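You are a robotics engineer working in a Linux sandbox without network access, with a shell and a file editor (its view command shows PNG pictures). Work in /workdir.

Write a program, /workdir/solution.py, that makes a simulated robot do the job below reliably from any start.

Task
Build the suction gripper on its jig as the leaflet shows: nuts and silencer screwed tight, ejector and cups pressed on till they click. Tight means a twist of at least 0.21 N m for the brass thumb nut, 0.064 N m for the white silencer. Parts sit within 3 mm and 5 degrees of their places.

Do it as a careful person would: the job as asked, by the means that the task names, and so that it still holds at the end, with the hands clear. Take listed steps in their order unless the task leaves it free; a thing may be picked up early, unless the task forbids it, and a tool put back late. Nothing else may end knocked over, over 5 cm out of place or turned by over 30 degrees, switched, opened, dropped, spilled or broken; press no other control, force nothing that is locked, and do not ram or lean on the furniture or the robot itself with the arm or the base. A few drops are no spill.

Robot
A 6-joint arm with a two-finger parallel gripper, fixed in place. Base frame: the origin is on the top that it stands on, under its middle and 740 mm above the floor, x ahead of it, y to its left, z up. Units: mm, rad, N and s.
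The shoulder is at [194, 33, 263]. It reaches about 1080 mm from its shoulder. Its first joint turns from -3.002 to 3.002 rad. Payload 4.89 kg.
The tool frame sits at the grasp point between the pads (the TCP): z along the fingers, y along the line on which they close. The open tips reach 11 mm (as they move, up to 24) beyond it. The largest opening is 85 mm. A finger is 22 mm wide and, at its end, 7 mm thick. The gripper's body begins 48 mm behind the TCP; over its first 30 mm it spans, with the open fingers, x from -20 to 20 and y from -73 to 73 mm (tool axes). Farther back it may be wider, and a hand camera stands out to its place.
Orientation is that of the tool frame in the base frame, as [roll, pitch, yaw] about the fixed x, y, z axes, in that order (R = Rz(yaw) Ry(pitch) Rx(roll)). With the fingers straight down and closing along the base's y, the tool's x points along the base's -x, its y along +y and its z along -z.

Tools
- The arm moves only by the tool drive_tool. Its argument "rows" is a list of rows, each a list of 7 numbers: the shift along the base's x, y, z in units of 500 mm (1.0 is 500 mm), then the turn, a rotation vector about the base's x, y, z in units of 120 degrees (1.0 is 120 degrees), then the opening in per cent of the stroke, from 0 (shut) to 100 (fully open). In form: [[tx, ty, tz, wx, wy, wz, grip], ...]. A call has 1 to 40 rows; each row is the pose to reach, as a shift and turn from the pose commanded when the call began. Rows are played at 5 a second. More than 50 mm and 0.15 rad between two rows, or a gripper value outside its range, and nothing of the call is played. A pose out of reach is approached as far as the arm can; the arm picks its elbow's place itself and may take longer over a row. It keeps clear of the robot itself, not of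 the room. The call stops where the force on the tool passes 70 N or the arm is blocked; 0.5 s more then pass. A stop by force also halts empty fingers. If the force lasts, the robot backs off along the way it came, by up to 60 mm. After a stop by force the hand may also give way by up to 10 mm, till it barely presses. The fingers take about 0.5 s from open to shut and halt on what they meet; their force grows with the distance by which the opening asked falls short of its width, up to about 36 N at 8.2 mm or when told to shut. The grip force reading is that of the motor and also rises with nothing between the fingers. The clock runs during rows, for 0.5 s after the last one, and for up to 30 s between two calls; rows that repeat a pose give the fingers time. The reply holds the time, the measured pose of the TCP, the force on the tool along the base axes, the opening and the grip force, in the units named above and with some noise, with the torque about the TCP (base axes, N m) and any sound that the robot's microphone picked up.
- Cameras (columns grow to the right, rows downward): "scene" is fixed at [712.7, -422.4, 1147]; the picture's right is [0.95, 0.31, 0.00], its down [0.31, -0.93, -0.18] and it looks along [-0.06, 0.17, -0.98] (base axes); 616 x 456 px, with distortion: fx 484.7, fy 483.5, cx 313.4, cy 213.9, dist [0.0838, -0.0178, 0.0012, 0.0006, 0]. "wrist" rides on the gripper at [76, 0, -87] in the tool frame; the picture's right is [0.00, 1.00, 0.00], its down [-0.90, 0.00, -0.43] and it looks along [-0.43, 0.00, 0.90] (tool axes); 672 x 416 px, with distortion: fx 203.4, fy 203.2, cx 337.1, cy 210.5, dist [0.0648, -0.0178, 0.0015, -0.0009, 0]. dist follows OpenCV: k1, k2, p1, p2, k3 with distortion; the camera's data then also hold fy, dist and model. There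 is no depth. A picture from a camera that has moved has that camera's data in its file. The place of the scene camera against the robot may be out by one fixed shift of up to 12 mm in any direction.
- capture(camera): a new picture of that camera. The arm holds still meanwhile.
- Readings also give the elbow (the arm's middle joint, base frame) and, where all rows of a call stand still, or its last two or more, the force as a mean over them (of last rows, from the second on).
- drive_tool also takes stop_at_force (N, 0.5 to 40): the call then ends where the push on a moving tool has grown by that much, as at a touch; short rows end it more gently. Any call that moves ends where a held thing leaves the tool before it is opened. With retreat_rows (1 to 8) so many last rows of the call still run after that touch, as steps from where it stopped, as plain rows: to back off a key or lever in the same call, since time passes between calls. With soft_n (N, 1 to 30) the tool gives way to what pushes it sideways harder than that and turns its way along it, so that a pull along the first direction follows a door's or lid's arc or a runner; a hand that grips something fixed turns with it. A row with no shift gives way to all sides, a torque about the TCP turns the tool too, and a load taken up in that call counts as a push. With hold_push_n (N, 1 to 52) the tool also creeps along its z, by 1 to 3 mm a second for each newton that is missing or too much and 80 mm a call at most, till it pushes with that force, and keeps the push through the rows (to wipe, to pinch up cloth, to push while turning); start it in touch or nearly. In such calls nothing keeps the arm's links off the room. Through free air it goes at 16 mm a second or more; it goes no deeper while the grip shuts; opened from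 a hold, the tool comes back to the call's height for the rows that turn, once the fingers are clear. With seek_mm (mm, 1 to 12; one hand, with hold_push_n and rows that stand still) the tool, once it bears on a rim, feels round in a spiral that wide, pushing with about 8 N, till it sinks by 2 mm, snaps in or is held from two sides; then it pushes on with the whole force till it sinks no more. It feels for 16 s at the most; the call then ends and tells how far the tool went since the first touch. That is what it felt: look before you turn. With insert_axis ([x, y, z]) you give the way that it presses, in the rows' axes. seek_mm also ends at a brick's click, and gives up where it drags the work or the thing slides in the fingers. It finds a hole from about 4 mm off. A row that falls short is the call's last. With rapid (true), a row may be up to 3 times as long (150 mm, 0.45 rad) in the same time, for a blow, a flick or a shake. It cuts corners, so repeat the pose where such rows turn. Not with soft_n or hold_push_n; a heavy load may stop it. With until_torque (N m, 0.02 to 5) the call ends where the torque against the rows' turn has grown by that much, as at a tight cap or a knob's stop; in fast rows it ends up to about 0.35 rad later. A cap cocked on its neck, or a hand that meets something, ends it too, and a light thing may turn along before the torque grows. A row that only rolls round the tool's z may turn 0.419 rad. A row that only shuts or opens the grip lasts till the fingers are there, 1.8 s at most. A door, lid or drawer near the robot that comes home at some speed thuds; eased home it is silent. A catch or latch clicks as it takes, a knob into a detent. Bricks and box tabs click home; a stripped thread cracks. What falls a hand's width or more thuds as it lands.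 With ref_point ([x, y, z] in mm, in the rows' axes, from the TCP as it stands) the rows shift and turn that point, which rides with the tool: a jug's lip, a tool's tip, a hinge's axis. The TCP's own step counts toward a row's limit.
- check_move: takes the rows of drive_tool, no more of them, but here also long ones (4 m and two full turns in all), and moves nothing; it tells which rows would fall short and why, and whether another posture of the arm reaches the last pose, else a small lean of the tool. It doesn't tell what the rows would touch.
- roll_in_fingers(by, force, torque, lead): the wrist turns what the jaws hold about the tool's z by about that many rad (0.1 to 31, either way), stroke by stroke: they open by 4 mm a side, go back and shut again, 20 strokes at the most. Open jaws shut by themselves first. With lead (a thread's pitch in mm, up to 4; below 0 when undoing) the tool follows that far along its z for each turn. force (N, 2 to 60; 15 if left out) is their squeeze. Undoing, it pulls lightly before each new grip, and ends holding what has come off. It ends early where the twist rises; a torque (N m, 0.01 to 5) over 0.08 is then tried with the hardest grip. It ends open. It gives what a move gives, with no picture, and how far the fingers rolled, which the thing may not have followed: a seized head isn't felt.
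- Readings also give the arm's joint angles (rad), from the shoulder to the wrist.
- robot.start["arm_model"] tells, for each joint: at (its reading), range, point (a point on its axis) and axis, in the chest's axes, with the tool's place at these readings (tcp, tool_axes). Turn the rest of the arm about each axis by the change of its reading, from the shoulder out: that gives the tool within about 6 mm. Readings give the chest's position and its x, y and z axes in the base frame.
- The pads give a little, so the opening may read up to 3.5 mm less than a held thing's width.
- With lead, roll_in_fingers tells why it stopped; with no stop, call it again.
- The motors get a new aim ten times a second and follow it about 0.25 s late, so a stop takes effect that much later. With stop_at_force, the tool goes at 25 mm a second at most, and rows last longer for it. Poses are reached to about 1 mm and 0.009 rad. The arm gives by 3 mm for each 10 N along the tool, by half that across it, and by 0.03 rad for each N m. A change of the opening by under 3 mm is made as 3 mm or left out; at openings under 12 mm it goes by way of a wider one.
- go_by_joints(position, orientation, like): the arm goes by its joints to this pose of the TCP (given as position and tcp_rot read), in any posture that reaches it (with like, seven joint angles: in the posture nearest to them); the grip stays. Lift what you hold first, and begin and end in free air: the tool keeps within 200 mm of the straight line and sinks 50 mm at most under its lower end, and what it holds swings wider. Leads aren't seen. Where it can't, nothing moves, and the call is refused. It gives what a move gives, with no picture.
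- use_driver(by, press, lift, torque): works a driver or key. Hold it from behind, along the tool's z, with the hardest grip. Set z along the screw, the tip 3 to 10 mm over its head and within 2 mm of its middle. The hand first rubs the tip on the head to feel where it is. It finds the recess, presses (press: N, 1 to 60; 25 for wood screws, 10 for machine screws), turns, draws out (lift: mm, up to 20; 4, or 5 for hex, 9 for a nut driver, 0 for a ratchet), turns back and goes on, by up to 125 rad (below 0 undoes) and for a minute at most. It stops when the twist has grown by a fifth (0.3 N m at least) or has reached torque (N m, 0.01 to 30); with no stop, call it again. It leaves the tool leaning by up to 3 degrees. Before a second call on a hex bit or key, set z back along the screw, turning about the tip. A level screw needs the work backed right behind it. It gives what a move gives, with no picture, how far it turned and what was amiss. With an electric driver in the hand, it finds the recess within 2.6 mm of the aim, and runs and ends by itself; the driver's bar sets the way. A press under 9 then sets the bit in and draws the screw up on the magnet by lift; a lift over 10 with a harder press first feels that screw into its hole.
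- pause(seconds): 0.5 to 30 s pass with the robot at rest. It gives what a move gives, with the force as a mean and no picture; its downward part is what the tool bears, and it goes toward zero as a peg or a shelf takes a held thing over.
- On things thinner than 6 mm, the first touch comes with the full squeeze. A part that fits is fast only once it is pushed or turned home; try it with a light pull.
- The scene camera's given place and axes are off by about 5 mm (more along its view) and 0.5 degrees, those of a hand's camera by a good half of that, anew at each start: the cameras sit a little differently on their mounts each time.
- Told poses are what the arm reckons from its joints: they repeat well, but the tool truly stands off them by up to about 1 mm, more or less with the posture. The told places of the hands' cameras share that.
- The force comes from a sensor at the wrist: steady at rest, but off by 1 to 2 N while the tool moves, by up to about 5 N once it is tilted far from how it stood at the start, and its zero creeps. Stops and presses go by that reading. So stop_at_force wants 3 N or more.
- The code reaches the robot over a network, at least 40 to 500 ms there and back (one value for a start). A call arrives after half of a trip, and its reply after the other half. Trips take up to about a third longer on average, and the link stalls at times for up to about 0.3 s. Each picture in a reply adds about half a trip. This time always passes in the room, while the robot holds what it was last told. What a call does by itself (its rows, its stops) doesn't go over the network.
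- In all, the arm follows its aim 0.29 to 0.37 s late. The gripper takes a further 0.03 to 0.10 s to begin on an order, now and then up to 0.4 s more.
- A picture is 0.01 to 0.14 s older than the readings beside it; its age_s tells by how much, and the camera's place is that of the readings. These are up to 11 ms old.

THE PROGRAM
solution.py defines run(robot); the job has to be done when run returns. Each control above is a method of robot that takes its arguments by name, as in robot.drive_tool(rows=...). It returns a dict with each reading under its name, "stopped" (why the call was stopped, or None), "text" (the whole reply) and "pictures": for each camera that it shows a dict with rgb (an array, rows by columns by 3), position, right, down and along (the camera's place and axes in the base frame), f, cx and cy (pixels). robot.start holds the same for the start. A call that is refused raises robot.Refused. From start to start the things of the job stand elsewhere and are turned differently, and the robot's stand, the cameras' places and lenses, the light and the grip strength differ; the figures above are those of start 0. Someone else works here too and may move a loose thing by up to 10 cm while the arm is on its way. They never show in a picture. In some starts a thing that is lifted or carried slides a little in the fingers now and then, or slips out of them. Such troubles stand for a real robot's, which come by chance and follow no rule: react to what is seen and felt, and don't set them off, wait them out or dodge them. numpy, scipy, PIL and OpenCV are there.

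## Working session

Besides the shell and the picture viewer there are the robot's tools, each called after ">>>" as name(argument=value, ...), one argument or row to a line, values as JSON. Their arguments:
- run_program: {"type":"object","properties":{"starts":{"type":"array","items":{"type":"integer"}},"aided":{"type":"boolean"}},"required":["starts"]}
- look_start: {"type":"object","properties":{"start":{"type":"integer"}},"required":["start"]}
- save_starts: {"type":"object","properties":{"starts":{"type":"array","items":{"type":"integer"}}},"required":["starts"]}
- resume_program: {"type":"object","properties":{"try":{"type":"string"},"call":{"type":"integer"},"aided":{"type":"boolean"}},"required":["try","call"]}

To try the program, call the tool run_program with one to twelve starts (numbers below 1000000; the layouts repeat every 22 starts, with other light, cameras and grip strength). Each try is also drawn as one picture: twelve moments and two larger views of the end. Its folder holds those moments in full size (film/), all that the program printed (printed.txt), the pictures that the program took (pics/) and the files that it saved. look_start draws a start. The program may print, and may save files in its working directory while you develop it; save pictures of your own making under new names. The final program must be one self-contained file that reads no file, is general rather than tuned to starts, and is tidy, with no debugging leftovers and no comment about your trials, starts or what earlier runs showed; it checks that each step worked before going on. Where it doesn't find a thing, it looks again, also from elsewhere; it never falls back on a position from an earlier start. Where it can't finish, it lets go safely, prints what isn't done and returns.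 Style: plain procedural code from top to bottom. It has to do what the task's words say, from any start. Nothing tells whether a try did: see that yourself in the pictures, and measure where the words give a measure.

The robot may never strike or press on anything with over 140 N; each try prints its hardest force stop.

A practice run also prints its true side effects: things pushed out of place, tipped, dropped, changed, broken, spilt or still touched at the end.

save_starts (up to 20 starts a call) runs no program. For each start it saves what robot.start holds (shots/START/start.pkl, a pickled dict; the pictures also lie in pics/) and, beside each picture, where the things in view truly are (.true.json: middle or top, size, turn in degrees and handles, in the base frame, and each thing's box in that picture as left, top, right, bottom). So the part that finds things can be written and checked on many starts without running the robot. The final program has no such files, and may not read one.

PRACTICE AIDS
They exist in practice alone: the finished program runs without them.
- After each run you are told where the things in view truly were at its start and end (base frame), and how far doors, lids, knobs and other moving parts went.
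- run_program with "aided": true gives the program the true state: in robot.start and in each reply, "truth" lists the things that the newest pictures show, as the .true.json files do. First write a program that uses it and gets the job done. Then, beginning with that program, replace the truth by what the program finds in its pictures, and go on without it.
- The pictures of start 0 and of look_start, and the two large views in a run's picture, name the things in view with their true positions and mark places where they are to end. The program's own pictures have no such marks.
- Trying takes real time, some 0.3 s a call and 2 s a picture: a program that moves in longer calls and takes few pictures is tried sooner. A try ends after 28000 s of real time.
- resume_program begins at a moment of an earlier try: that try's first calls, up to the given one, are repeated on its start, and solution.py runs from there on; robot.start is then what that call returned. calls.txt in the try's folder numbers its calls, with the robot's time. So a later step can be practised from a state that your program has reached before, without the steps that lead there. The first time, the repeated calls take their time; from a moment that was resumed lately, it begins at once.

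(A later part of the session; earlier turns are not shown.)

```bash
cd /workdir && cat src/d_parts.py src/e_grip.py | head -c 29500
```

```text
# ---------------------------------------------------------------- finding the parts

BODIES = {kind: [shape(boxes=SHAPES[kind]['boxes'][:1], step=4)['points']] for kind in ('spine', 'rail', 'ejector')}
BODIES.update({kind: [shape(rounds=SHAPES[kind]['rounds'][a:b], step=3)['points'] for a, b in pieces] for kind, pieces in (
    ('nut', [(1, 2)]), ('silencer', [(0, 1), (1, 3)]), ('sleeve', [(0, 1)]), ('cup', [(0, 1), (1, 4)]))})
TILTS = {'nut': (0.3, 0.81, 1.57, 2.85, np.pi), 'silencer': (np.pi / 2, np.pi), 'sleeve': (0.4, np.pi / 2),
         'cup': (0.45, 0.94, 1.57, 2.2, 2.65, np.pi)}
CELL = 2.5
LEDGES = (40, 56, 70, 82)  # the tops of the jig's blocks, the spine, the rails and the ejector


def body_points(kind):
    """Points around the bulging pieces of a part that have its own colour."""
    return np.concatenate(BODIES[kind])


def middle_of(thing):
    return apply(thing['pose'], SHAPES[thing['kind']]['middle'])


def floor_under(points):
    """The height of the bench, the jig's plate or the board under each point."""
    floor = np.zeros(points.shape[:-1])
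    for form, pose in fixtures():
        _, _, _, top, half_x, half_y = form['boxes'][0]
        floor[(np.abs(apply(inverse(pose), points)[..., :2]) < (half_x, half_y)).all(-1)] = top
    return floor


def on_jig(place, margin):
    return (np.abs(apply(inverse(W['jig']), np.r_[place[:2], 0])[:2]) < JIG['half'][:2] + margin).all()


def lowest(kind, pose):
    return apply(pose, SHAPES[kind]['points'])[:, 2].min()


def resting(kind, place, axes, ledge=0):
    """The part's pose with these axes and its middle over the place, lowered until it touches or is down to the ledge."""
    pose = frame(np.r_[place[:2], 0], axes) @ frame(-SHAPES[kind]['middle'])
    points = apply(pose, SHAPES[kind]['points'][::3])
    return shifted(pose, (np.maximum(floor_under(points), ledge) - points[:, 2]).max() * UP)


def colour_match(kind, pose, views, level=True):
    """How much better the colour suits the part inside its outline than around it, how well the part is seen,
    and the shift, level or not, that would centre it on the patch of colour."""
    total, weight, pull, stiff = 0.0, 0.0, np.zeros(3), np.diag([0.02, 0.02, 1e6 if level else 0.03])
    points = apply(pose, body_points(kind))
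    middle, splits = points.mean(0), np.cumsum([len(piece) for piece in BODIES[kind]])[:-1]
    for view in views:
        pixels = project(view, np.concatenate([points, [middle], middle + np.eye(3)]))
        pixels, rates, framed = pixels[:-4], pixels[-3:] - pixels[-4], in_picture(view, pixels).mean()
        if pixels.min() < -90 or framed < 0.3:
            continue
        size = view['focal'][0] / np.linalg.norm(camera(view)[:3, 3] - middle)
        rim = 2 + int(4 * size)
        (left, top), (right, bottom) = np.maximum(pixels.min(0) - rim - 1, 0).astype(int), (pixels.max(0) + rim + 2).astype(int)
        colour, sight = layers(view)[kind][top:bottom, left:right], view['sight'][top:bottom, left:right]
        mask = np.zeros(colour.shape, np.uint8)
        for piece in np.split(pixels - (left, top), splits):
            cv2.fillConvexPoly(mask, cv2.convexHull(np.int32(8 * piece)), 1, cv2.LINE_8, 3)
        inside = mask * sight
        around = (cv2.dilate(mask, cv2.getStructuringElement(cv2.MORPH_ELLIPSE, (2 * rim + 1,) * 2)) - mask) * sight
        share = (inside.sum() / (mask.sum() + 1) * framed) ** 2 * size * -unit(middle - camera(view)[:3, 3])[2]
        total += share * ((colour * inside).sum() / (inside.sum() + 1) - (colour * around).sum() / (around.sum() + 1))
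        weight += share
        patch, own = cv2.moments(colour * (inside + around)), cv2.moments(inside)
        if min(patch['m00'], own['m00']) > 3:
            off = [patch[m] / patch['m00'] - own[m] / own['m00'] for m in ('m10', 'm01')]
            pull, stiff = pull + share * rates @ off / size ** 2, stiff + share * rates @ rates.T / size ** 2
    return total / (weight + 0.05), weight, np.clip(np.linalg.solve(stiff, pull), -8, 8)


def colour_spots(kind, views, centre, reach, ledge):
    """Places (x, y, yaw) near the centre where a patch of the part's size and colour is seen from above."""
    body = body_points(kind)
    half, height = np.ptp(body, axis=0)[:2] / 2, 0.6 * body[:, 2].max()
    x, y = [np.arange(-r - half[0], r + half[0], CELL) for r in reach]
    grid = apply(centre, np.stack(np.broadcast_arrays(x, y[:, None], 0.0), -1))
    grid[..., 2] = np.maximum(floor_under(grid), ledge) + height
    total, weight = np.zeros(grid.shape[:2]), np.full(grid.shape[:2], 0.02)
    for view in views:
        pixels = project(view, grid)
        seen = in_picture(view, pixels) * sample(view['sight'], pixels) * (200 / np.linalg.norm(grid - camera(view)[:3, 3], axis=2)) ** 2
        total, weight = total + seen * sample(layers(view)[kind], pixels), weight + seen
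    span = np.arange(-np.ceil(np.hypot(*half) / CELL) - 5, np.ceil(np.hypot(*half) / CELL) + 6) * CELL
    yaws, answers = np.arange(0, np.pi, np.pi if kind in ROUND else 7 / half[0]), []
    for yaw in yaws:
        spun = (span + 1j * span[:, None]) * np.exp(-1j * yaw)
        out = abs(spun) - half[0] if kind in ROUND else np.maximum(abs(spun.real) - half[0], abs(spun.imag) - half[1])
        inside, around = out < 0, (out > 3) & (out < 11)
        answers.append(cv2.filter2D(np.float32(total / weight), -1, np.float32(inside / inside.sum() - around / around.sum())))
    best, spots = np.max(answers, 0), []
    while best.max() > 0.17 and len(spots) < 16:
        at = np.unravel_index(np.argmax(best), best.shape)
        spots.append((*grid[at][:2], yaw_of(centre) + yaws[np.argmax([a[at] for a in answers])]))
        best[np.linalg.norm(grid - grid[at], axis=2) < 1.6 * half[1]] = 0
    return spots


def ways_to_lie(kind, yaw):
    """Groups of axes that the part may rest with, one group for each tilt, the upright one first."""
    if kind in ROUND:
        return [[np.eye(3)]] + [[turn(t * heading(h)) for h in np.arange(0, 6.2, 0.39 if t < 3 else 7)] for t in TILTS[kind]]
    rolled = [[turn(yaw * UP) @ turn((roll, 0, 0))] for roll in (0, np.pi / 2, -np.pi / 2)]
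    return rolled + (kind == 'ejector') * [[turn(h * UP) @ turn((0, np.pi / 2, 0)) for h in np.arange(0, 3.1, 0.39)]]


def by_its_holes(pose, views):
    """The ejector's pose, turned over if the holes say so: its top has one in the middle, its bottom two."""
    evidence = 0.0
    for view, (side, height) in product(views, ((1, 26), (-1, 0))):
        marks = apply(pose, [(x + dx, 0, height) for x in (-21, 0, 21) for dx in (-1.5, 0, 1.5)])
        pixels, to_eye = project(view, marks), camera(view)[:3, 3] - marks[4]
        if in_picture(view, pixels).all() and not covered(view, marks).any():
            light = sample(layers(view)['light'], pixels[None]).reshape(3, 3).mean(1)
            evidence += side * max(0, side * unit(to_eye) @ pose[:3, 2]) ** 2 * (light @ (0.5, -1, 0.5)) / np.linalg.norm(to_eye)
    return pose if evidence >= 0 else pose @ frame(26 * UP, turn((np.pi, 0, 0)))


def rated(kind, pose, share, views, bonus=1.0):
    colour = colour_match(kind, pose, views)[0]
    return {'kind': kind, 'pose': pose, 'score': bonus * max(colour, 0) * share ** 0.6, 'colour': colour, 'share': share,
            'placed': False, 'high': False}


def toppled(kind, pose):
    return kind in LONG and tilt_of(pose) > 1


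def centred(kind, pose, views, ledge):
    """The pose shifted onto its patch of colour: resting on what is under it or, with no ledge, as high as the views say."""
    for _ in range(2 * (kind not in LONG or toppled(kind, pose))):
        pull = colour_match(kind, pose, views, ledge is not None)[2]
        pose = shifted(pose, pull - (kind in LONG) * (pull @ pose[:3, 0]) * pose[:3, 0])
        pose = pose if ledge is None else resting(kind, apply(pose, SHAPES[kind]['middle']), pose[:3, :3], ledge)
    return pose


def by_colour(kind, poses, views):
    return sorted(poses, key=lambda pose: -colour_match(kind, pose, views)[0])


def guesses(kind, spot, views, ledge, level):
    """Poses at the spot that suit the colours: the upright one first, then the best of the other ways to lie."""
    middle, tried, bound = SHAPES[kind]['middle'], [], ledge if level else None
    for group in ways_to_lie(kind, spot[2]):
        place = apply(centred(kind, resting(kind, spot, group[0], ledge), views, bound), middle)
        poses = [resting(kind, place, axes, ledge) if level else frame(place, axes) @ frame(-middle) for axes in group]
        poses = by_colour(kind, poses, views)[:4] if level else poses
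        tried += by_colour(kind, [centred(kind, pose, views, bound) for pose in poses], views)[:2]
        if colour_match(kind, tried[0], views)[0] < 0.1:
            break
    return tried[:1] + by_colour(kind, tried[1:], views)[:5]


def slopes(thing, views):
    """The poses that suit the colours best where a long part leans on something with one end."""
    pose, middle = thing['pose'], middle_of(thing)
    across = unit(np.cross(pose[:3, 0], UP))
    poses = [shifted(turned(pose, pitch * across, middle), rise * UP) for pitch, rise in product(np.arange(-7, 8) * 0.07, range(-21, 22, 7))]
    return by_colour(thing['kind'], poses, views)[:8]


def identify(kind, spot, views, others, ledge):
    """The likeliest pose of a part of this kind at the spot, as a thing with a score."""
    form, upright, things = SHAPES[kind], resting(kind, spot, turn(spot[2] * UP), ledge), []
    views = sorted(views, key=lambda view: -colour_match(kind, upright, [view])[1])[:3]
    for pose in guesses(kind, spot, views, ledge, level=True):
        pose, _ = fit(form, pose, views, LYING, others, (8, 6, 5, 4) * toppled(kind, pose) + (3, 2, 2, 1.3))
        pose, share = fit(form, resting(kind, apply(pose, form['middle']), pose[:3, :3], ledge), views, LYING, others, (1, 0.8))
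        things.append(rated(kind, pose, share, views, 1.0 if things else 1.06 if kind in ROUND else 1.15))
    best = max(things, key=lambda t: t['score'])
    if kind in LONG and best['score'] > 0.15:
        other_way = best['pose'] @ frame(form['boxes'][0, 3] * UP, turn((0, np.pi, 0)))
        poses, reach = ([best['pose'], other_way], 42) if toppled(kind, best['pose']) else ([best['pose']], 18)
        slid = [fit(form, pose @ frame((x, 0, 0)), views, LYING, others, FINE) for pose in poses for x in range(-reach, reach + 1, 4)]
        best = max(best, rated(kind, *max(slid, key=lambda found: found[1]), views, 1.15), key=lambda t: t['score'])
    second_sight = sorted([0] + [colour_match(kind, best['pose'], [view])[1] for view in views])[-2]
    if second_sight < 0.3 or best['score'] < 0.1:
        return best
    starts, dice = [best['pose']], np.random.default_rng(0)
    if second_sight > 0.45 and best['share'] < 0.6:
        starts += slopes(best, views) if kind in LONG else guesses(kind, (*middle_of(best)[:2], spot[2]), views, ledge, level=False)
    for attempt in range(30):
        if attempt == len(starts):
            if best['share'] > 0.6:
                break
            spin = np.pi * UP if attempt % 6 == 1 else dice.normal(0, 0.3, 3) * (1 if second_sight > 0.45 else UP)
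            starts.append(shifted(turned(best['pose'], spin, middle_of(best)), dice.normal(0, 3.5, 3) * (1, 1, 0)))
        pose, share = fit(form, starts[attempt], views, LOOSE if second_sight > 0.45 else LYING, others, (3, 2, 2) + FINE)
        if (borne(kind, pose, others) if ledge else (kind not in ROUND or tilt_of(pose) > 0.12) and abs(lowest(kind, pose) - 5) < 8):
            best = max(best, rated(kind, pose, share, views, 0.92), key=lambda t: t['score'])
    return best


def clearance(kind, pose, others):
    """How far the part is from the others at this pose; below zero where it is sunk in one."""
    return min(gap(apply(pose, SHAPES[kind]['points']), others, enough=100.0),
               *(gap(apply(place, form['points']), [(SHAPES[kind], pose)], enough=100.0) for form, place in others))


def borne(kind, pose, others):
    return -4.5 < clearance(kind, pose, others) < 3


def still_there(thing, views):
    """Whether the views leave it open that the thing lies where it was last seen."""
    colour, seen, _ = colour_match(thing['kind'], thing['pose'], views)
    return seen < 0.3 or thing['score'] > 0.3 and colour > 0.35 * min(seen, 1)


def scan(views, centre, reach, astray=None):
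    """Finds the loose parts within reach (x, y) of a pose anew and gives them. What the views do not show is kept as it was.

    The kind that has gone astray is also looked for on top of the jig and of what is built.
    """
    fixed = [(form, pose) for form, pose in room() if not any(pose is t['pose'] for t in loose())]
    held = [] if W['held'] is None else [W['held']['kind']]
    placed, found, new = [t for t in W['things'] if t['placed']], [], []

    def within(place):
        return (np.abs(apply(inverse(centre), np.r_[place[:2], 0])[:2]) < reach).all()

    for ledge in LEDGES * bool(astray and on_jig(centre[:3, 3], max(reach))) + (0,):
        for view in views:
            view['sight'] = clear_sight(view, fixed + [(SHAPES[kind], view['tool'] @ W['in_hand']) for kind in held], max(ledge + 1, 11))
        for kind in [astray] if ledge else [kind for kind in COUNTS if sum(t['kind'] == kind for t in placed) < COUNTS[kind]]:
            for spot in colour_spots(kind, views, centre, reach, ledge):
                taken = [(SHAPES[t['kind']], t['pose']) for t in found if t['score'] > 0.3 and t['kind'] not in ROUND]
                if within(spot) and (on_jig(spot, 20) if ledge else gap(np.array([[*spot[:2], 8]]), taken) > 3):
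                    thing = dict(identify(kind, spot, views, fixed, ledge), high=ledge > 0)
                    if kind == 'ejector':
                        thing['pose'] = by_its_holes(thing['pose'], views)
                    if ledge and (thing['score'] < 0.25 or not borne(kind, thing['pose'], fixed)):
                        continue
                    if thing['score'] > 0.35 or clearance(kind, thing['pose'], [(JIG, W['jig'])]) > -4.5:
                        found.append(thing)
    kept = [t for t in W['things'] if t['placed'] or t is W['held'] or not within(middle_of(t))
            or (t['kind'] != astray if t['high'] else still_there(t, views))]
    for thing in sorted(found, key=lambda t: -t['score']):
        if thing['score'] > 0.15 and not any(overlap(thing, other) for other in new + placed):
            new.append(thing)
    W['things'] = [t for t in kept if t['placed'] or t is W['held'] or not any(overlap(t, other) for other in new)] + new
    return new


def loose(kind=None):
    return [t for t in W['things'] if not t['placed'] and t is not W['held'] and kind in (None, t['kind'])]


def forget(thing):
    W['things'] = [t for t in W['things'] if t is not thing]


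def overlap(one, other):
    """Whether two things would fill much of the same space."""
    for a, b in ((one, other), (other, one)):
        core = SHAPES[a['kind']]['middle'] + 0.6 * (body_points(a['kind'])[::4] - SHAPES[a['kind']]['middle'])
        if (distance(SHAPES[b['kind']], apply(inverse(b['pose']) @ a['pose'], core)) < 0).mean() > 0.15:
            return True
    return np.linalg.norm(middle_of(one) - middle_of(other)) < 14
# ---------------------------------------------------------------- choosing grips

GRIPS = {  # width between the pads, height of the gripped point on the part's axis, its depth behind the finger tips
    'spine': (44, 8, 4.5), 'rail': (30, 7, 0.5), 'ejector': (30, 13, 6), 'nut': (29.5, 10.5, 6),
    'silencer': (22, 21, 8), 'sleeve': (21, 11, 6), 'cup': (40, 24, 10)}
HOVER = 50.0


def pinches(kind, pose):
    """Ways to close on a part, as (cost, point, direction, width). Only those that cost nothing suit its final place."""
    width, height, _ = GRIPS[kind]
    point, axis, half = apply(pose, (0, 0, height)), pose[:3, 2], SHAPES[kind]['half']
    if kind not in ROUND:
        ways = [(abs(x) * half[0] / 8, point + x * half[0] * pose[:3, 0], direction, size) for x in (0, -0.25, 0.25, -0.5, 0.5)
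                for direction, size in ((pose[:3, 1], width), (axis, 2 * height))] + [(3, point, pose[:3, 0], 2 * half[0])]
    elif abs(axis[2]) > 0.93:
        ways = [(0, point, unit(np.cross(axis, heading(yaw))), width) for yaw in np.arange(36) * np.pi / 36]
    else:
        across, ways = unit(np.cross(axis, UP)), []
        for skew, shift in product(np.arange(-4, 5) * 0.17, (0, -5, 5)):
            side, end = turn(skew * UP) @ across, turn(skew * UP) @ axis
            ways += [(25 * abs(skew) + abs(shift), point + shift * axis, side, width),
                     (25 * abs(skew) + abs(shift) + 5, apply(pose, SHAPES[kind]['middle']) + shift * across, end, 2 * half[2])]
    return [way for way in ways if way[3] < 70 and abs(way[2][2]) < 0.4]


def squared(kind, in_hand):
    """The part's pose in the hand once the pads have squared and centred it."""
    y = in_hand[1, :3]
    face = unit(y * (1, 1, 0)) if kind in ROUND and abs(y[2]) < 0.7 else np.sign(y) * (abs(y) == abs(y).max())
    middle = apply(in_hand, SHAPES[kind]['middle'] if kind in ROUND else GRIPS[kind][1] * UP)
    return shifted(turned(in_hand, swing(in_hand[:3, :3] @ face, (0, 1, 0)), middle), (0, -middle[1], 0))


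def hand_gap(tool, opening, others):
    """The room that the hand has at this pose and on its way straight down to it, up to 6 mm."""
    hand, least = hand_shape(opening), 6.0
    others = [(form, pose) for form, pose in others if np.linalg.norm(pose[:3, 3] - tool[:3, 3]) < 250 + 2 * form['half'].max()]
    for at in (shifted(tool, rise * UP) for rise in (0, 20, 40)):
        least = gap(apply(at, hand['points']), others, enough=least)
        for form, pose in others:
            if least < 0:
                return least
            least = gap(apply(pose, form['points'][::4]), [(hand, at)], enough=least)
    return least


def tightness(tool, width, opening, thing, later=False):
    """0 where the arm and the hand have ample room to take or leave the thing at this pose, endless where they have none.

    Later means with the finished gripper on the jig.
    """
    others = room(thing) + later * [(GRIPPER, W['jig'])]
    reach = min(arm_gap(tool, others), arm_gap(shifted(tool, HOVER * UP), others))
    if reach < 4 or apply(tool, hand_shape(width)['points'])[:, 2].min() < 1:
        return np.inf
    space = hand_gap(tool, opening, room())
    if space > 0.5:
        space = min(space, hand_gap(tool, width, others))
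    return 6 - space + max(0, 20 - reach) / 5 + 8 * max(0, 2 - space) if space > 0.5 else np.inf


def wrist_cost(tool):
    """Small for poses that are near the present one and well inside the range of the wrist and the elbow."""
    q, here = joints_for(tool), joints_for(W['aim'])
    if not in_range(q):
        return np.inf
    strain = max(0, abs(q[5]) - 2.2) + 4 * max(0, q[2] - 2.4) + 4 * max(0, abs(q[4] - np.pi / 2) - 0.6)
    return strain + (0 if here is None else 0.1 * abs(q[5] - here[5]))


def best_rest(kind, pose, tool, width):
    """How the part is best set down from this grip, as (cost, axes): upright, turned part of the way, or as it lies."""
    tilt, options = tilt_of(pose), [(np.inf, None)]
    part_way = (tilt - np.pi / 2, tilt - 1.8) if tilt > 2 else (0.75,) if kind in LONG else ()
    about = tool[:3, 1] if kind in ROUND else pose[:3, 0]
    for spin in [swing(pose[:3, 2], UP), np.zeros(3)] + [side * angle * about for angle in part_way for side in BOTH]:
        rest = frame(axes=turn(spin) @ pose[:3, :3])
        hand = shifted(rest, -lowest(kind, rest) * UP) @ inverse(pose) @ tool
        if apply(hand, hand_shape(width)['points'])[:, 2].min() > 1.2:
            lean = angle_between(hand[:3, 2], -UP)
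            options.append((20 * tilt_of(rest) + 5 * lean ** 2 + 100 * max(0, lean - 1.1), rest[:3, :3]))
    return min(options, key=lambda option: option[0])


def best_grip(thing, final, later=False):
    """The best (tool pose, width, opening) for taking the part, or None.

    A final grip is upright and centred, as fitting the part needs it; any other serves to set it down elsewhere.
    """
    kind, pose, options = thing['kind'], thing['pose'], []
    floor, slack = lowest(kind, pose), 5 * (kind in LONG)
    for cost, point, direction, width in pinches(kind, pose):
        if final and (cost or tilt_of(pose) > 0.12):
            continue
        for side, lean, share in product(BOTH, *(([0], [1]) if final else (np.arange(-6, 7) * 0.2, (1, 0.5, 0.2)))):
            y = side * direction
            z = turn(lean * y) @ unit(y[2] * y - UP)
            axes = np.stack([np.cross(y, z), y, z], 1)
            depth = share * (slack + min(GRIPS[kind][2], (point[2] - floor - 2 - 11 * abs(axes[2, 0])) / -z[2]))
            tool = frame(point - z * (tip_reach(width) + slack - depth), axes)
            total = cost + wrist_cost(tool) + 5 * lean ** 2 + 2 / share
            if depth > 0 and total < np.inf:
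                total += 0 if final else best_rest(kind, pose, tool, width)[0]
                total += 5 * sum(np.linalg.norm((miss - tool)[:3] * (1, 1, 1, 0.02)) < 0.5 for miss in W['misses'])
                options += [(total + extra, (tool, width, width + spare)) for extra, spare in ((0, 12), (1, 6), (1, 18))]
    return cheapest(options, lambda grip: tightness(*grip, thing, later), lambda grip: later or within_reach(grip[0], grip[2]))


def put_cost(pose, thing, in_hand, width):
    """How awkward it is to bring the part, held like this, to the pose; endless where it can't be done."""
    tool = pose @ inverse(in_hand)
    cost = wrist_cost(tool)
    return cost + tightness(tool, width, width + 10, thing) if cost < np.inf else cost


def onward_cost(kind, rest):
    """How awkward it will be to take the part on from this pose, to fit it or to stand it up."""
    if tilt_of(rest) < 0.12:
        return 0 if best_grip({'kind': kind, 'pose': rest}, final=True, later=True) else np.inf
    yaw = yaw_of(rest) if kind in LONG else np.arctan2(*rest[1::-1, 2]) if tilt_of(rest) < 2.8 else yaw_of(rest) + np.pi / 2
    lean, width = (kind not in LONG) * min(tilt_of(rest) / 2, 0.8), 68 if kind == 'ejector' else GRIPS[kind][0]
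    tools = [frame(apply(rest, SHAPES[kind]['middle']) + 20 * UP, tool_axes(yaw + k * np.pi, (2 * k - 1) * lean)) for k in (0, 1)]
    return 2 * min(tightness(tool, width, width + 12, None, later=True) for tool in tools)


def free_rest(thing, tool, in_hand, width):
    """A pose for the part on a free spot of the bench, as nearly upright as this grip allows, or None."""
    kind, pose, others = thing['kind'], tool @ in_hand, room(thing)
    _, axes = best_rest(kind, pose, tool, width)
    axes = pose[:3, :3] if axes is None else axes
    spaces = [gap(spot[None] + 5 * UP, others, enough=90.0) for spot in W['spots']]
    rests = [resting(kind, (1e4, 0), turn(yaw * UP) @ axes) for yaw in np.arange(12) * np.pi / 6]
    options = [(np.linalg.norm(spot - pose[:3, 3]) / 100 - space / 8, shifted(rest, spot - (1e4, 0, 0)))
               for spot, space in zip(W['spots'], spaces) if space > 25 for rest in rests]

    def hindrance(rest):
        cost = put_cost(rest, thing, in_hand, width) if gap(apply(rest, SHAPES[kind]['points'][::5]), others) > 18 else np.inf
        return cost + onward_cost(kind, rest) if cost < np.inf else cost

    for _ in range(4):
        rest = cheapest(options, hindrance, lambda rest: within_reach(rest @ inverse(in_hand), width + 10))
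        if rest is None or route(shifted(tool, HOVER * UP), shifted(rest @ inverse(in_hand), HOVER * UP), width):
            return rest
        options = [(cost, other) for cost, other in options if np.linalg.norm(other[:3, 3] - rest[:3, 3]) > 60]
    return None


def best_seat(kind, goal, thing, in_hand, width):
    """Of the ways that the part may sit at the goal, the one that the hand brings it to best."""
    seats = [(0, goal @ flat(0, 0, 0, yaw)) for yaw in np.arange(0, 6.2, np.pi / 12 if kind in ROUND else np.pi)]
    seat = cheapest(seats, lambda pose: put_cost(pose, thing, in_hand, width))
    if seat is None:
        raise NoRoom(f"the hand does not get to the {kind}'s place")
    return seat
```

```bash
cd /workdir && sed -n 1,300p src/f_handle.py
```

```text
# ---------------------------------------------------------------- looking around

def look_around(place, distance, count, side=UP):
    views = []
    for _ in range(count):
        views.append(look_at(place, distance, views, side))
    return views


def spot_jig(views):
    W['tone'] = np.log(np.median([view['image'] for view in views], (0, 1, 2)) + 10)
    W['jig'], score = find_jig(views)
    return score > 0.5


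def find_bench():
    """Finds the jig, the leaflet and the board, and with the jig the true seat of the hand camera. Gives the views of the jig."""
    views = [make_view(W['robot'].capture(camera='scene')['pictures']['scene'])]
    travel(raised(W['aim'], 400), 85)
    if not spot_jig(views):
        views = look_around(AHEAD, 560, 3)
        if not spot_jig(views):
            raise Trouble('the jig is not to be seen')
    note_bench_tone(views)
    sighting = find_leaflet(views)
    high = look_at(W['jig'][:3, 3], 540)
    note_bench_tone([high])
    W['jig'], _ = search([high], jig_marks(13), W['jig'], (40, 40, 0.2), (10, 10, 0.07))
    W['board'], _ = find_board([high])
    W['leaflet'], _ = max(sighting, find_leaflet([high]), key=lambda found: found[1])
    if (inverse(W['jig']) @ W['board'])[0, 3] < 0:
        W['jig'] = W['jig'] @ flat(0, 0, 0, np.pi)
    fronts = leaflet_views()
    fit_leaflet(fronts)
    views = look_around(apply(W['jig'], (0, 0, 35)), 230, 3)
    if not calibrate([high] + views):
        raise Trouble('the views of the jig do not agree')
    note_bench_tone(views)
    fit_leaflet(fronts)
    return views


def leaflet_views():
    face = W['leaflet'] @ LEAFLET_LEAN
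    return look_around(apply(face, (0, 0, 160)), 400, 2, -face[:3, 1])


def fit_leaflet(views):
    """Measures where the leaflet stands, at its last known place or near it. Says whether the views show it."""
    near, score = search(views, leaflet_marks(), W['leaflet'], (135, 135, 0.4), (15, 15, 0.1))
    face, share = max((fit(LEAFLET, start @ LEAFLET_LEAN, views, LYING, spreads=spreads) for start in (W['leaflet'], near)
                       for spreads in (COARSE, (8, 6) + COARSE)), key=lambda found: found[1])
    W['leaflet'] = face @ inverse(LEAFLET_LEAN) if share > 0.35 else near if score > 0.5 else W['leaflet']
    return share > 0.35


def survey(distance, views=(), astray=None):
    """Looks over the whole bench for the board and the loose parts."""
    views, step = list(views), 0.8 * distance
    for row, y in enumerate(np.arange(-140, 141, 0.7 * distance)):
        for x in np.arange(-290, 560, step)[::1 - 2 * (row % 2)]:
            try:
                views.append(look_at(apply(W['jig'], (x, y, 0)), distance))
            except NoRoom:
                continue
    board, _ = find_board(views)
    W['board'], _ = max((fit(BOARD, board @ flat(0, 0, 0, yaw), views, LYING) for yaw in (0, np.pi)), key=lambda found: found[1])
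    scan(views, W['jig'] @ flat(50, 0), (620, 330), astray)
    known = W['spots'] + [middle_of(t) for t in loose() if t['score'] > 0.4]
    footprints = fixtures() + [(LEAFLET_FOOT, W['leaflet']), (STAND, np.eye(4))]
    known += [point for form, pose in footprints for point in apply(pose, form['points'][form['points'][:, 2] < 1])]
    hull = cv2.convexHull(np.float32(known)[:, :2].copy())
    grid = apply(W['jig'], [(x, y, 0) for x in range(-450, 600, 30) for y in range(-300, 301, 30)])
    W['spots'] = [spot for spot in grid if cv2.pointPolygonTest(hull, spot[:2], True) > -1]


def doubt(thing):
    """Grows with each try that has failed at the part's place."""
    return 0.08 * sum(np.linalg.norm(miss[:3, 3] - middle_of(thing)) < 45 for miss in W['misses'])


def inspect(thing):
    """Looks closely at a part. Gives it as it truly lies, or None, after a wider look, if it is not there."""
    place, astray = middle_of(thing), thing['kind'] if thing['high'] else None
    views = look_around(place, 190, 1)
    for least in (0.4, 0.3, 0.18 + min(0.15, doubt(thing))):
        views.append(look_at(place, 190, views))
        forget(thing)
        found = [t for t in scan(views, flat(*place[:2]), (70, 70), astray)
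                 if t['kind'] == thing['kind'] and np.linalg.norm(middle_of(t) - place) < 60]
        if not found:
            break
        thing = min(found, key=lambda t: np.linalg.norm(middle_of(t) - place) / t['score'] ** 2)
        if thing['score'] > least:
            return thing
    forget(thing)
    scan(look_around(place, 300, 2), flat(*place[:2]), (170, 170), astray)
    return None


def locate(kind):
    """A loose part of this kind, freshly seen from near by."""
    for distance in (None, 330, 240):
        if distance:
            survey(distance, astray=kind)
        for _ in range(3):
            thing = loose(kind) and inspect(max(loose(kind), key=lambda t: t['score'] - doubt(t)))
            if thing:
                return thing
    raise Missing(f'no loose {kind} is to be found')


def colour_at(kind, pose, view, others):
    view['sight'] = clear_sight(view, others, apply(pose, body_points(kind))[:, 2].mean())
    return colour_match(kind, pose, [view])[0]


# ---------------------------------------------------------------- picking up and setting down

def grasp(thing, tool, width, opening):
    kind, others = thing['kind'], scenery(thing)
    W['misses'].append(tool)
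    travel(shifted(tool, HOVER * UP), opening)
    view = look()
    freedom = STANDING if kind in ROUND and abs(thing['pose'][2, 2]) > 0.93 else LYING
    pose, share = fit(SHAPES[kind], thing['pose'], [view], freedom, others)
    if share < 0.25 or colour_at(kind, pose, view, others) < 0.1 or np.linalg.norm(pose[:3, 3] - thing['pose'][:3, 3]) > 6:
        raise Trouble(f'the {kind} is not where it was')
    tool, thing['pose'] = pose @ inverse(thing['pose']) @ tool, pose
    settle(shifted(tool, 20 * UP))
    lift(-20, 5, stop_at_force=6)
    if W['tool'][2, 3] > tool[2, 3] + 3:
        raise Trouble(f'the fingers met something above the {kind}')
    set_grip(0)
    if not holding() or not (0.45 * width if kind == 'cup' else width - 7) < W['opening'] < width + 3:
        raise Trouble(f'the fingers did not close on the {kind}')
    W.update(held=thing, handled=thing, in_hand=squared(kind, inverse(W['tool']) @ pose), width=width, pinched=W['opening'])


def pick(thing, tool, width, opening):
    """Takes the part and lifts it: straight up, or slantwise from under the edge of the robot's stand."""
    grasp(thing, tool, width, opening)
    sheltered = clearance(thing['kind'], thing['pose'], [(STAND, np.eye(4))]) < 6
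    move(shifted(W['aim'], HOVER * UP + 20 * sheltered * unit((middle_of(thing) - SHOULDER) * (1, 1, 0))), 20)
    W['misses'].pop()


def measure_in_hand(view):
    """Sees how the part sits in the fingers: much as it was gripped, slid along them, or slid and swivelled a long way."""
    kind, tool, gripped, fits = W['held']['kind'], W['tool'], W['tool'] @ W['in_hand'], []
    cases = [(0, 0, (1, 0.05, 0.002), FINE), (0.06, 0, (0.05, 8, 0.002), COARSE)]
    cases += [(0.2 if angle else 0.13, angle, (8, 8, 0.3), (6, 5) + COARSE) for angle in ([0] if kind in ROUND else 0.18 * np.arange(-2, 3))]
    for penalty, angle, (x, z, swivel), spreads in cases:
        start = turned(gripped, angle * tool[:3, 1], apply(tool, (0, 0, tip_reach(W['width']) - 5)))
        pose, share = fit(SHAPES[kind], start, [view], (x, 0.1, z, 0.002, swivel, 0.002), spreads=spreads, axes=tool[:3, :3])
        change = inverse(gripped) @ pose
        slight = swivel > 0.1 and np.linalg.norm(change[:3, 3]) < 5 and tilt_of(change) < 0.1
        fits.append((share - penalty - 0.12 * slight, pose))
    W['in_hand'] = inverse(tool) @ max(fits, key=lambda found: found[0])[1]


def ease_off():
    """Lifts until the tool presses no harder than it did in free air."""
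    for _ in range(5):
        push = W['reply']['force'][2] - W['free'][2]
        if push < 2.5:
            break
        lift(0.28 * push)


def let_go():
    thing, W['held'] = W['held'], None
    thing['pose'] = W['tool'] @ W['in_hand']
    set_grip(W['width'] + 10)


def set_aside():
    """Sets the held part down on a free spot of the bench or, for want of one, back where it was."""
    thing, kind = W['held'], W['held']['kind']
    spot = free_rest(thing, shifted(W['aim'], -HOVER * UP), W['in_hand'], W['width'])
    rest = thing['pose'] if spot is None else spot
    travel(shifted(rest @ inverse(W['in_hand']), HOVER * UP))
    measure_in_hand(look())
    tool = rest @ inverse(W['in_hand'])
    settle(shifted(tool, 30 * UP))
    lift(-22, 5, stop_at_force=5) or lift(-14, 1.5, stop_at_force=3.5)
    if spot is not None and W['tool'][2, 3] > tool[2, 3] + 6 and 'baulked' not in thing:
        W['spots'], thing['baulked'] = [place for place in W['spots'] if np.linalg.norm(place[:2] - rest[:2, 3]) > 70], True
        raise Trouble(f'something lies where the {kind} was to go')
    ease_off()
    let_go()
    W['handled'], thing['high'] = None, thing['high'] and spot is None
    back = W['aim'] @ frame(-40 * abs(W['aim'][2, 1]) * UP)  # a finger that lies under the part is drawn out first
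    drive(straight(W['aim'], back, 10.0) + straight(back, shifted(back, HOVER * UP), 20.0))


def grip_to_move(thing):
    """A grip by which the part can be set down on a free spot, or None."""
    grip = best_grip(thing, final=False)
    if grip and free_rest(thing, grip[0], squared(thing['kind'], inverse(grip[0]) @ thing['pose']), grip[1]) is None:
        W['misses'].append(grip[0])
        return None
    return grip


def move_aside(thing):
    """Sets the part down in the open or, where the hand has no room for that, its nearest neighbour."""
    grip, kind = grip_to_move(thing), thing['kind']
    if grip is None:
        W['misses'].append(thing['pose'])
        apart = [(clearance(kind, thing['pose'], [(SHAPES[t['kind']], t['pose'])]), t) for t in loose() if t is not thing]
        others = (t for space, t in sorted(apart, key=lambda pair: pair[0]) if space < 60 and t['score'] > 0.3 and grip_to_move(t))
        thing = next(others, None)
        thing = thing and inspect(thing)
        grip = thing and grip_to_move(thing)
    if not grip:
        raise NoRoom(f'there is no room to move the {kind}')
    pick(thing, *grip)
    set_aside()


# ---------------------------------------------------------------- the leaflet

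def leaflet_hold(path):
    """The tool's pose on the leaflet's top edge, in the leaflet's frame, that the arm can follow the path with, or None."""
    others = scenery() + [(STAND, np.eye(4))]

    def hindrance(hold):
        gaps = [arm_gap(pose @ hold @ frame(-back * UP), others + [(LEAFLET_ROOM, pose @ LEAFLET_LEAN)]) for pose in path for back in (0, 70)]
        return 0 if min(gaps) > 10 else np.inf

    holds = [LEAFLET_LEAN @ frame((x, 2, 296), turn(np.pi * heading(yaw))) for x in (0, -30, 30) for yaw in (0, np.pi / 2)]
    return cheapest([(abs(hold[0, 3]) / 10 + wrist_cost(path[0] @ hold), hold) for hold in holds], hindrance)


def carry_leaflet(goal):
    """Takes the leaflet by its top edge and stands it at the goal."""
    if not fit_leaflet(leaflet_views()):
        raise Trouble('the leaflet is not where it was')
    start = W['leaflet']
    path = [shifted(pose, 8 * UP) for pose in [start] + straight(start, goal, 20.0)]
    hold = leaflet_hold(path)
    if hold is None:
        raise Trouble('the leaflet is out of reach')
    travel(start @ hold @ frame(-70 * UP), 50)
    try:
        if move(start @ hold, 10, stop_at_force=5):
            raise Trouble('the fingers met the leaflet too early')
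        W['free'] = np.array(W['reply']['force'])
        set_grip(0)
        if not drive([pose @ hold for pose in path]):
            move(shifted(goal @ hold, -3 * UP), 1.5, stop_at_force=4)
            ease_off()
        W['leaflet'] = flat(*(W['tool'] @ inverse(hold))[:2, 3], 0, yaw_of(W['tool'] @ inverse(hold)))
    finally:
        set_grip(50)
        move(W['aim'] @ frame(-70 * UP), 20)
    if not fit_leaflet(leaflet_views()):
        raise Trouble('the leaflet did not come along')
    return np.linalg.norm(W['leaflet'][:2, 3] - goal[:2, 3]) < 15


def leaflet_in_way():
    """Whether the arm would meet the leaflet over a corner of the jig or over one of the parts."""
    corners = [(apply(W['jig'], (95 * s, 80 * t, 70)), 4) for s, t in product(BOTH, BOTH)]
    for place, needed in corners + [(middle_of(t), -15) for t in loose() if t['score'] > 0.3]:
        inward = np.arctan2(*(SHOULDER - place)[1::-1])
        tools = [frame(place + 20 * UP, tool_axes(inward, lean)) for lean in sorted(np.arange(-4, 5) * 0.2, key=abs)]
        tools = [tool for tool in tools if in_range(joints_for(tool))]
        if tools and arm_gap(tools[0], [(LEAFLET_ROOM, W['leaflet'] @ LEAFLET_LEAN)]) < needed:
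            return True
    return False


def make_room():
    """Moves the leaflet along the bench, away from the arm, as far as the bench is bare. Says whether it had anywhere to go."""
    home, along = W['leaflet'], W['jig'][:3, 0]
    view = look_at(apply(home, (380, 90, 0)), 380)
    sight, by = clear_sight(view, room()), 0
    while by < 320:
        strip = apply(home, [(210, y, 0) for y in range(0, 200, 8)]) + (by + 30) * along
        pixels = project(view, strip)[None]
        taken = sample(sight, pixels) * in_picture(view, pixels) * (1 - sample(layers(view)['bench'], pixels))
        if taken.sum() > 4 or gap(strip + 5 * UP, scenery()) < 10 or leaflet_hold([home, shifted(home, (by + 30) * along)]) is None:
            break
        by += 10
    if by >= 40:
        W['leaflet_home'] = home
        until_done(carry_leaflet, shifted(home, by * along))
    return by >= 40


# ---------------------------------------------------------------- fitting the parts

FITS = {  # the height above its place at which a part meets the rim, and how far it then sinks freely
    'spine': (10, 10), 'rail': (23, 23), 'nut': (9.2, 1.6), 'ejector': (10, 9),
    'silencer': (8, 3), 'sleeve': (31.5, 31.5), 'cup': (9, 8)}
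PRESSED = ('ejector', 'cup')
THREADS = {'nut': (1.25, 7.5, 0.4), 'silencer': (0.9, 2.7, 0.15)}  # pitch, length, and a torque well above what counts as tight
```

```bash
cd /workdir && sed -n 301,600p src/f_handle.py
```

```text
def feel_in(kind, seat):
    """Taps the held part around its place, the likeliest spot first, until it sinks in. The seat is the tool's.

    The first tap is made beside the place, to feel how high the rim is.
    """
    rim, sink = FITS[kind]
    span = np.arange(-4.5, 4.6, 0.25)
    spots = np.stack(np.meshgrid(span, span), -1)
    odds = (1 + (spots ** 2).sum(-1) / 1.8) ** -2
    move(shifted(seat, 6 * seat[:3, 1] + (rim + 8) * UP), stop_at_force=6) or lift(-12, 1.5, stop_at_force=3.5)
    if W['tool'][2, 3] - seat[2, 3] > rim + 6:
        raise Trouble(f'the {kind} meets something above its place')
    level = W['tool'][2, 3] if W['tool'][2, 3] - seat[2, 3] > rim - 3 else seat[2, 3] + rim
    for tap in range(26):
        spot = spots.reshape(-1, 2)[np.argmax(cv2.GaussianBlur(odds, (0, 0), 1.9))]
        out, above = shifted(W['aim'], (level + 2.5 - W['aim'][2, 3]) * UP), shifted(seat, np.r_[spot, level + 2.5 - seat[2, 3]])
        down = straight(above, shifted(above, -(sink + 5) * UP), 1.5)
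        drive(straight(W['aim'], out, 4.0) + [out, above, above] + down, stop_at_force=3.5)
        if 1.5 < level - W['tool'][2, 3] < sink - 1:
            lift(down[-1][2, 3] - W['aim'][2, 3], 2.0, stop_at_force=10)
        elif kind == 'cup' and level - W['tool'][2, 3] < 1.5 and tap % 8 == 0:
            drive([W['aim']] * 3, hold_push_n=10, seek_mm=3.5)
            W['aim'] = W['tool']
        sunk, off = level - W['tool'][2, 3], np.linalg.norm(spots - W['tool'][:2, 3] + seat[:2, 3], axis=-1)
        if sunk > max(0.6 * sink, sink - 2.2):
            return
        odds *= (1 - 0.85 * np.exp(-(off / 0.6) ** 4)) * np.where((sunk > 3) & (off > 2.2), 0.1, 1)
    raise Trouble(f'the {kind} does not go in')


def press(kind, clicks):
    """Pushes down, giving way to the sides, until one more click has been heard."""
    lift(-16, 1.2, stop_at_force=28)
    for _ in range(9):
        force = W['reply']['force'] - W['free']
        if W['heard'].count('snap') == clicks and force[2] < 40:
            move(shifted(W['aim'], 0.2 * force * (1, 1, 0) - 2 * UP))
    ease_off()
    if W['heard'].count('snap') == clicks:
        raise Trouble(f'the {kind} did not click')


def press_again(thing):
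    """Pushes a part that may have come unlatched home again, with the finger tips on its top."""
    opening = 36 if thing['kind'] == 'ejector' else 0
    top = apply(thing['pose'], (0, 0, 2 * SHAPES[thing['kind']]['half'][2] + tip_reach(opening) + 15))
    tools = [frame(top, tool_axes(yaw_of(thing['pose']) + side * np.pi / 2)) for side in BOTH]
    travel(shifted(min(tools, key=wrist_cost), HOVER * UP), opening)
    lift(-HOVER)
    lift(-30, 1.5, stop_at_force=28)
    lift(HOVER)
    return True


def roll(by, **options):
    reply = note_reply(W['robot'].roll_in_fingers(by=by, **options))
    W['aim'], W['grip'] = W['tool'], W['opening']
    return abs(reply.get('fingers rolled', 0)), 'rose to the torque' in (reply['stopped'] or '')


def screw(thing, pose):
    """Turns the held part in until the twist has twice risen to its torque. One that jams early is taken off again.

    The first turn is made without letting go, so that the thread has caught before the fingers open.
    """
    (pitch, length, torque), stops = THREADS[thing['kind']], 0
    depth = max(0.0, length + pose[2, 3] - (W['tool'] @ W['in_hand'])[2, 3] - 1)
    steps = int(np.clip((JOINT_HIGH[5] - W['reply']['joint angles'][-1]) / 0.14, 1, 9))
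    drive([W['aim'] @ flat(0, 0, 0, 0.14 * (k + 1)) for k in range(steps)], hold_push_n=4, until_torque=torque)
    thing['pose'], W['held'] = W['tool'] @ W['in_hand'], None
    for _ in range(7):
        rolled, tight = roll(25, lead=pitch, torque=torque)
        depth, stops = depth + rolled * pitch / (2 * np.pi), stops + tight
        if stops == 2 or depth > length + 6:
            break
    if stops == 2 and depth > 0.6 * length:
        return depth
    for _ in range(3 * (stops == 2)):
        roll(-20, lead=-pitch, torque=2 * torque)
        if holding():
            W.update(held=thing, grip=0)
            break
    raise Trouble(f"the {thing['kind']} does not screw in")


def bring_in(base, goal):
    """Brings the held part to its goal on the base, or on the jig, and sinks it in. Gives the pose that it is to have."""
    thing, kind = W['held'], W['held']['kind']
    pose = best_seat(kind, goal, thing, W['in_hand'], W['width'])
    travel(shifted(pose @ inverse(W['in_hand']), (FITS[kind][0] + 30) * UP))
    view = look()
    measure_in_hand(view)
    if abs(W['opening'] - W['pinched']) > 4 or tilt_of(W['tool'] @ W['in_hand']) > 0.3:
        raise Trouble(f'the {kind} has slid in the fingers')
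    if base:
        others = scenery(base) + [(SHAPES[kind], W['tool'] @ W['in_hand'])]
        seen, share = fit(SHAPES[base['kind']], base['pose'], [view], (2, 2, 0.02, 0.0005, 0.0005, 0.02), others, (3,) + FINE)
        if share > 0.3:
            pose, base['pose'] = seen @ inverse(base['pose']) @ pose, seen
    feel_in(kind, pose @ inverse(W['in_hand']))
    return pose


def make_fast(pose, clicks):
    """Presses, screws or just leaves the held part where it has sunk in, and sees that it stays there."""
    thing, kind = W['held'], W['held']['kind']
    if kind in PRESSED:
        press(kind, clicks)
    ease_off()
    if kind in THREADS:
        screw(thing, pose)
    else:
        let_go()
    lift(HOVER)
    view, others = look(), scenery(thing)
    seen, _ = fit(SHAPES[kind], pose, [view], (2, 2, 0.02, 0.0005, 0.0005, 0.02), others, FINE)
    if colour_at(kind, seen, view, others) < 0.08 and colour_at(kind, pose, look_at(pose[:3, 3], 190, [view]), others) < 0.08:
        raise Trouble(f'the {kind} is not in its place')
    W['handled'] = None
    thing.update(pose=seen, placed=True)
    return thing


def left_at(kind, goal):
    """A part that the hand has lost right over its goal, sunk in or still on the rim, or None."""
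    form, views = SHAPES[kind], look_around(apply(goal, SHAPES[kind]['middle']), 190, 2)
    others = fixtures() + [(SHAPES[t['kind']], t['pose']) for t in W['things'] if t['placed']]
    for view in views:
        view['sight'] = clear_sight(view, others, goal[2, 3] + form['half'][2])
    fits = [fit(form, shifted(goal, rise * UP), views, (1, 1, 2, 0.002, 0.002, 0.01), others, FINE) for rise in np.arange(0, FITS[kind][0] + 2, 3)]
    thing = dict(max((rated(kind, *found, views) for found in fits), key=lambda t: t['score']), high=True)
    if thing['score'] < 0.2 or thing['share'] < 0.4:
        scan(views, flat(*goal[:2, 3]), (70, 70), kind)
        return None
    W['things'] = [t for t in W['things'] if t['placed'] or not overlap(t, thing)] + [thing]
    return thing


# ---------------------------------------------------------------- the job

def recover(trouble):
    """Gets the hand free and empty after a step that failed, looks for a part that was lost, and makes room if that was lacking."""
    if not holding():
        W['held'] = None
    if W['held'] is None:
        forget(W['handled'])
        set_grip(max(W['grip'], W['opening'], W['width'] + 6))
    place = W['tool'][:3, 3] * (1, 1, 0)
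    if gap(apply(W['tool'], hand_points(W['opening'])), room(), enough=20.0) < 20 or W['tool'][2, 3] < 70 or on_jig(place, 0):
        lift(HOVER, 10)
    if W['held'] is not None:
        set_aside()
    elif W['handled'] is not None:
        scan(look_around(place, 280, 3), flat(*place[:2]), (220, 220), W['handled']['kind'])
        W['handled'] = None
    if isinstance(trouble, NoRoom) and 'leaflet' in W and 'leaflet_home' not in W and W['spots']:
        make_room()


def until_done(step, *arguments):
    """Repeats a step, recovering from what goes wrong in it, until it gives a result."""
    trouble, failures = None, 0
    for _ in range(40):
        try:
            if trouble is not None:
                recover(trouble)
            trouble = None
            result = step(*arguments)
            if result:
                return result
        except (Trouble, ValueError, W['robot'].Refused) as failure:
            trouble, failures = failure, failures + (4 if isinstance(failure, Missing) else 1)
            print(f'Trying again: {trouble}.')
            if failures > 11:
                break
    raise Trouble(str(trouble or 'a step makes no headway'))


def in_the_way(thing):
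    return thing['score'] > 0.25 and on_jig(middle_of(thing), 5)


def awkward(thing):
    """Whether the part lies on the jig, or can be moved now from where the growing gripper might bar the hand or the arm."""
    return in_the_way(thing) or best_grip(thing, final=thing['kind'] in ROUND, later=True) is None and grip_to_move(thing) is not None


def lay_out(badly_placed):
    """Stands one badly placed part in the open. True once there is none left that is worth another try."""
    for thing in sorted(loose(), key=lambda t: -t['score']):
        if thing['score'] > 0.2 and sum(np.linalg.norm(middle_of(thing) - place) < 20 for place in W['cleared']) < 3 and badly_placed(thing):
            W['cleared'].append(middle_of(thing))
            thing = inspect(thing)
            if thing and badly_placed(thing):
                move_aside(thing)
            return False
    return True


def mount(kind, base, offset):
    """Fits a part of this kind and gives it back. Gives nothing where a part first had to be set elsewhere."""
    goal, (rim, sink) = (base['pose'] if base else W['jig']) @ offset, FITS[kind]
    thing = left_at(kind, goal) if W['begun'] is offset else None
    sunk = thing is not None and thing['pose'][2, 3] < goal[2, 3] + rim - sink + 3
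    if sunk and kind not in PRESSED and kind not in THREADS:
        thing.update(pose=shifted(thing['pose'], (goal[2, 3] - thing['pose'][2, 3]) * UP), placed=True)
        return thing
    if thing is None:
        if not lay_out(in_the_way):
            return None
        width, height, depth = GRIPS[kind]
        best_seat(kind, goal, None, inverse(frame((height + tip_reach(width) - depth) * UP, tool_axes(0))), width)
        thing = locate(kind)
    grip, clicks = best_grip(thing, final=True), W['heard'].count('snap')
    if grip is None:
        return move_aside(thing)
    if sunk:
        grasp(thing, *grip)
        return make_fast(shifted(thing['pose'], (goal[2, 3] - thing['pose'][2, 3]) * UP), clicks)
    pick(thing, *grip)
    W['begun'] = offset
    return make_fast(bring_in(base, goal), clicks)


def look_over():
    """Looks at the finished gripper and strikes out the outer parts that are plainly not in their places."""
    views = look_around(apply(W['jig'], (0, 0, 80)), 300, 2)
    for thing in W['things']:
        if thing['placed'] and thing['kind'] not in LONG:
            for view in views:
                view['sight'] = clear_sight(view, scenery(thing), middle_of(thing)[2])
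            colour, seen, _ = colour_match(thing['kind'], thing['pose'], views)
            thing['placed'] = seen < 0.3 or colour > 0.05


def build():
    survey(330, until_done(find_bench))
    if leaflet_in_way() and make_room():
        survey(330)
    until_done(lay_out, awkward)
    spine = until_done(mount, 'spine', None, flat(0, 0, 40))
    rails = [until_done(mount, 'rail', spine, flat(95 * side, 0, 16, np.pi / 2)) for side in BOTH]
    for side in BOTH:
        until_done(mount, 'nut', spine, flat(95 * side, 0, 30))
    ejector = until_done(mount, 'ejector', spine, flat(0, 0, 16))
    until_done(mount, 'silencer', ejector, flat(0, 0, 18))
    for (kind, height), rail, end in product((('sleeve', 14), ('cup', 36)), rails, BOTH):
        until_done(mount, kind, rail, flat(80 * end, 0, height))
    for thing in W['things']:
        if 'pop' in W['heard'] and thing['placed'] and thing['kind'] in PRESSED:
            until_done(press_again, thing)
    look_over()


def tidy_up():
    if W['held'] is not None:
        recover(None)
    if 'leaflet_home' in W:
        until_done(carry_leaflet, W['leaflet_home'])
    travel(raised(W['aim'], 330), 85)


def run(robot):
    W.clear()
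    W.update(robot=robot, eye=np.eye(4), things=[], spots=[], misses=[], cleared=[], held=None, handled=None, begun=None,
             grip=85.0, width=0.0, heard='')
    note_reply(robot.start)
    W.update(aim=W['tool'], mount=inverse(W['tool']) @ make_view(robot.start['pictures']['wrist'])['told'])
    for stage in (build, tidy_up):
        try:
            stage()
        except (Trouble, ValueError, robot.Refused) as trouble:
            print(f'Giving up: {trouble}.')
    missing = {kind: count - sum(t['placed'] for t in W['things'] if t['kind'] == kind) for kind, count in COUNTS.items()}
    missing = ', '.join(f'{count} x {kind}' for kind, count in missing.items() if count)
    print(f'Not fitted: {missing}.' if missing else 'The gripper is built.')
```

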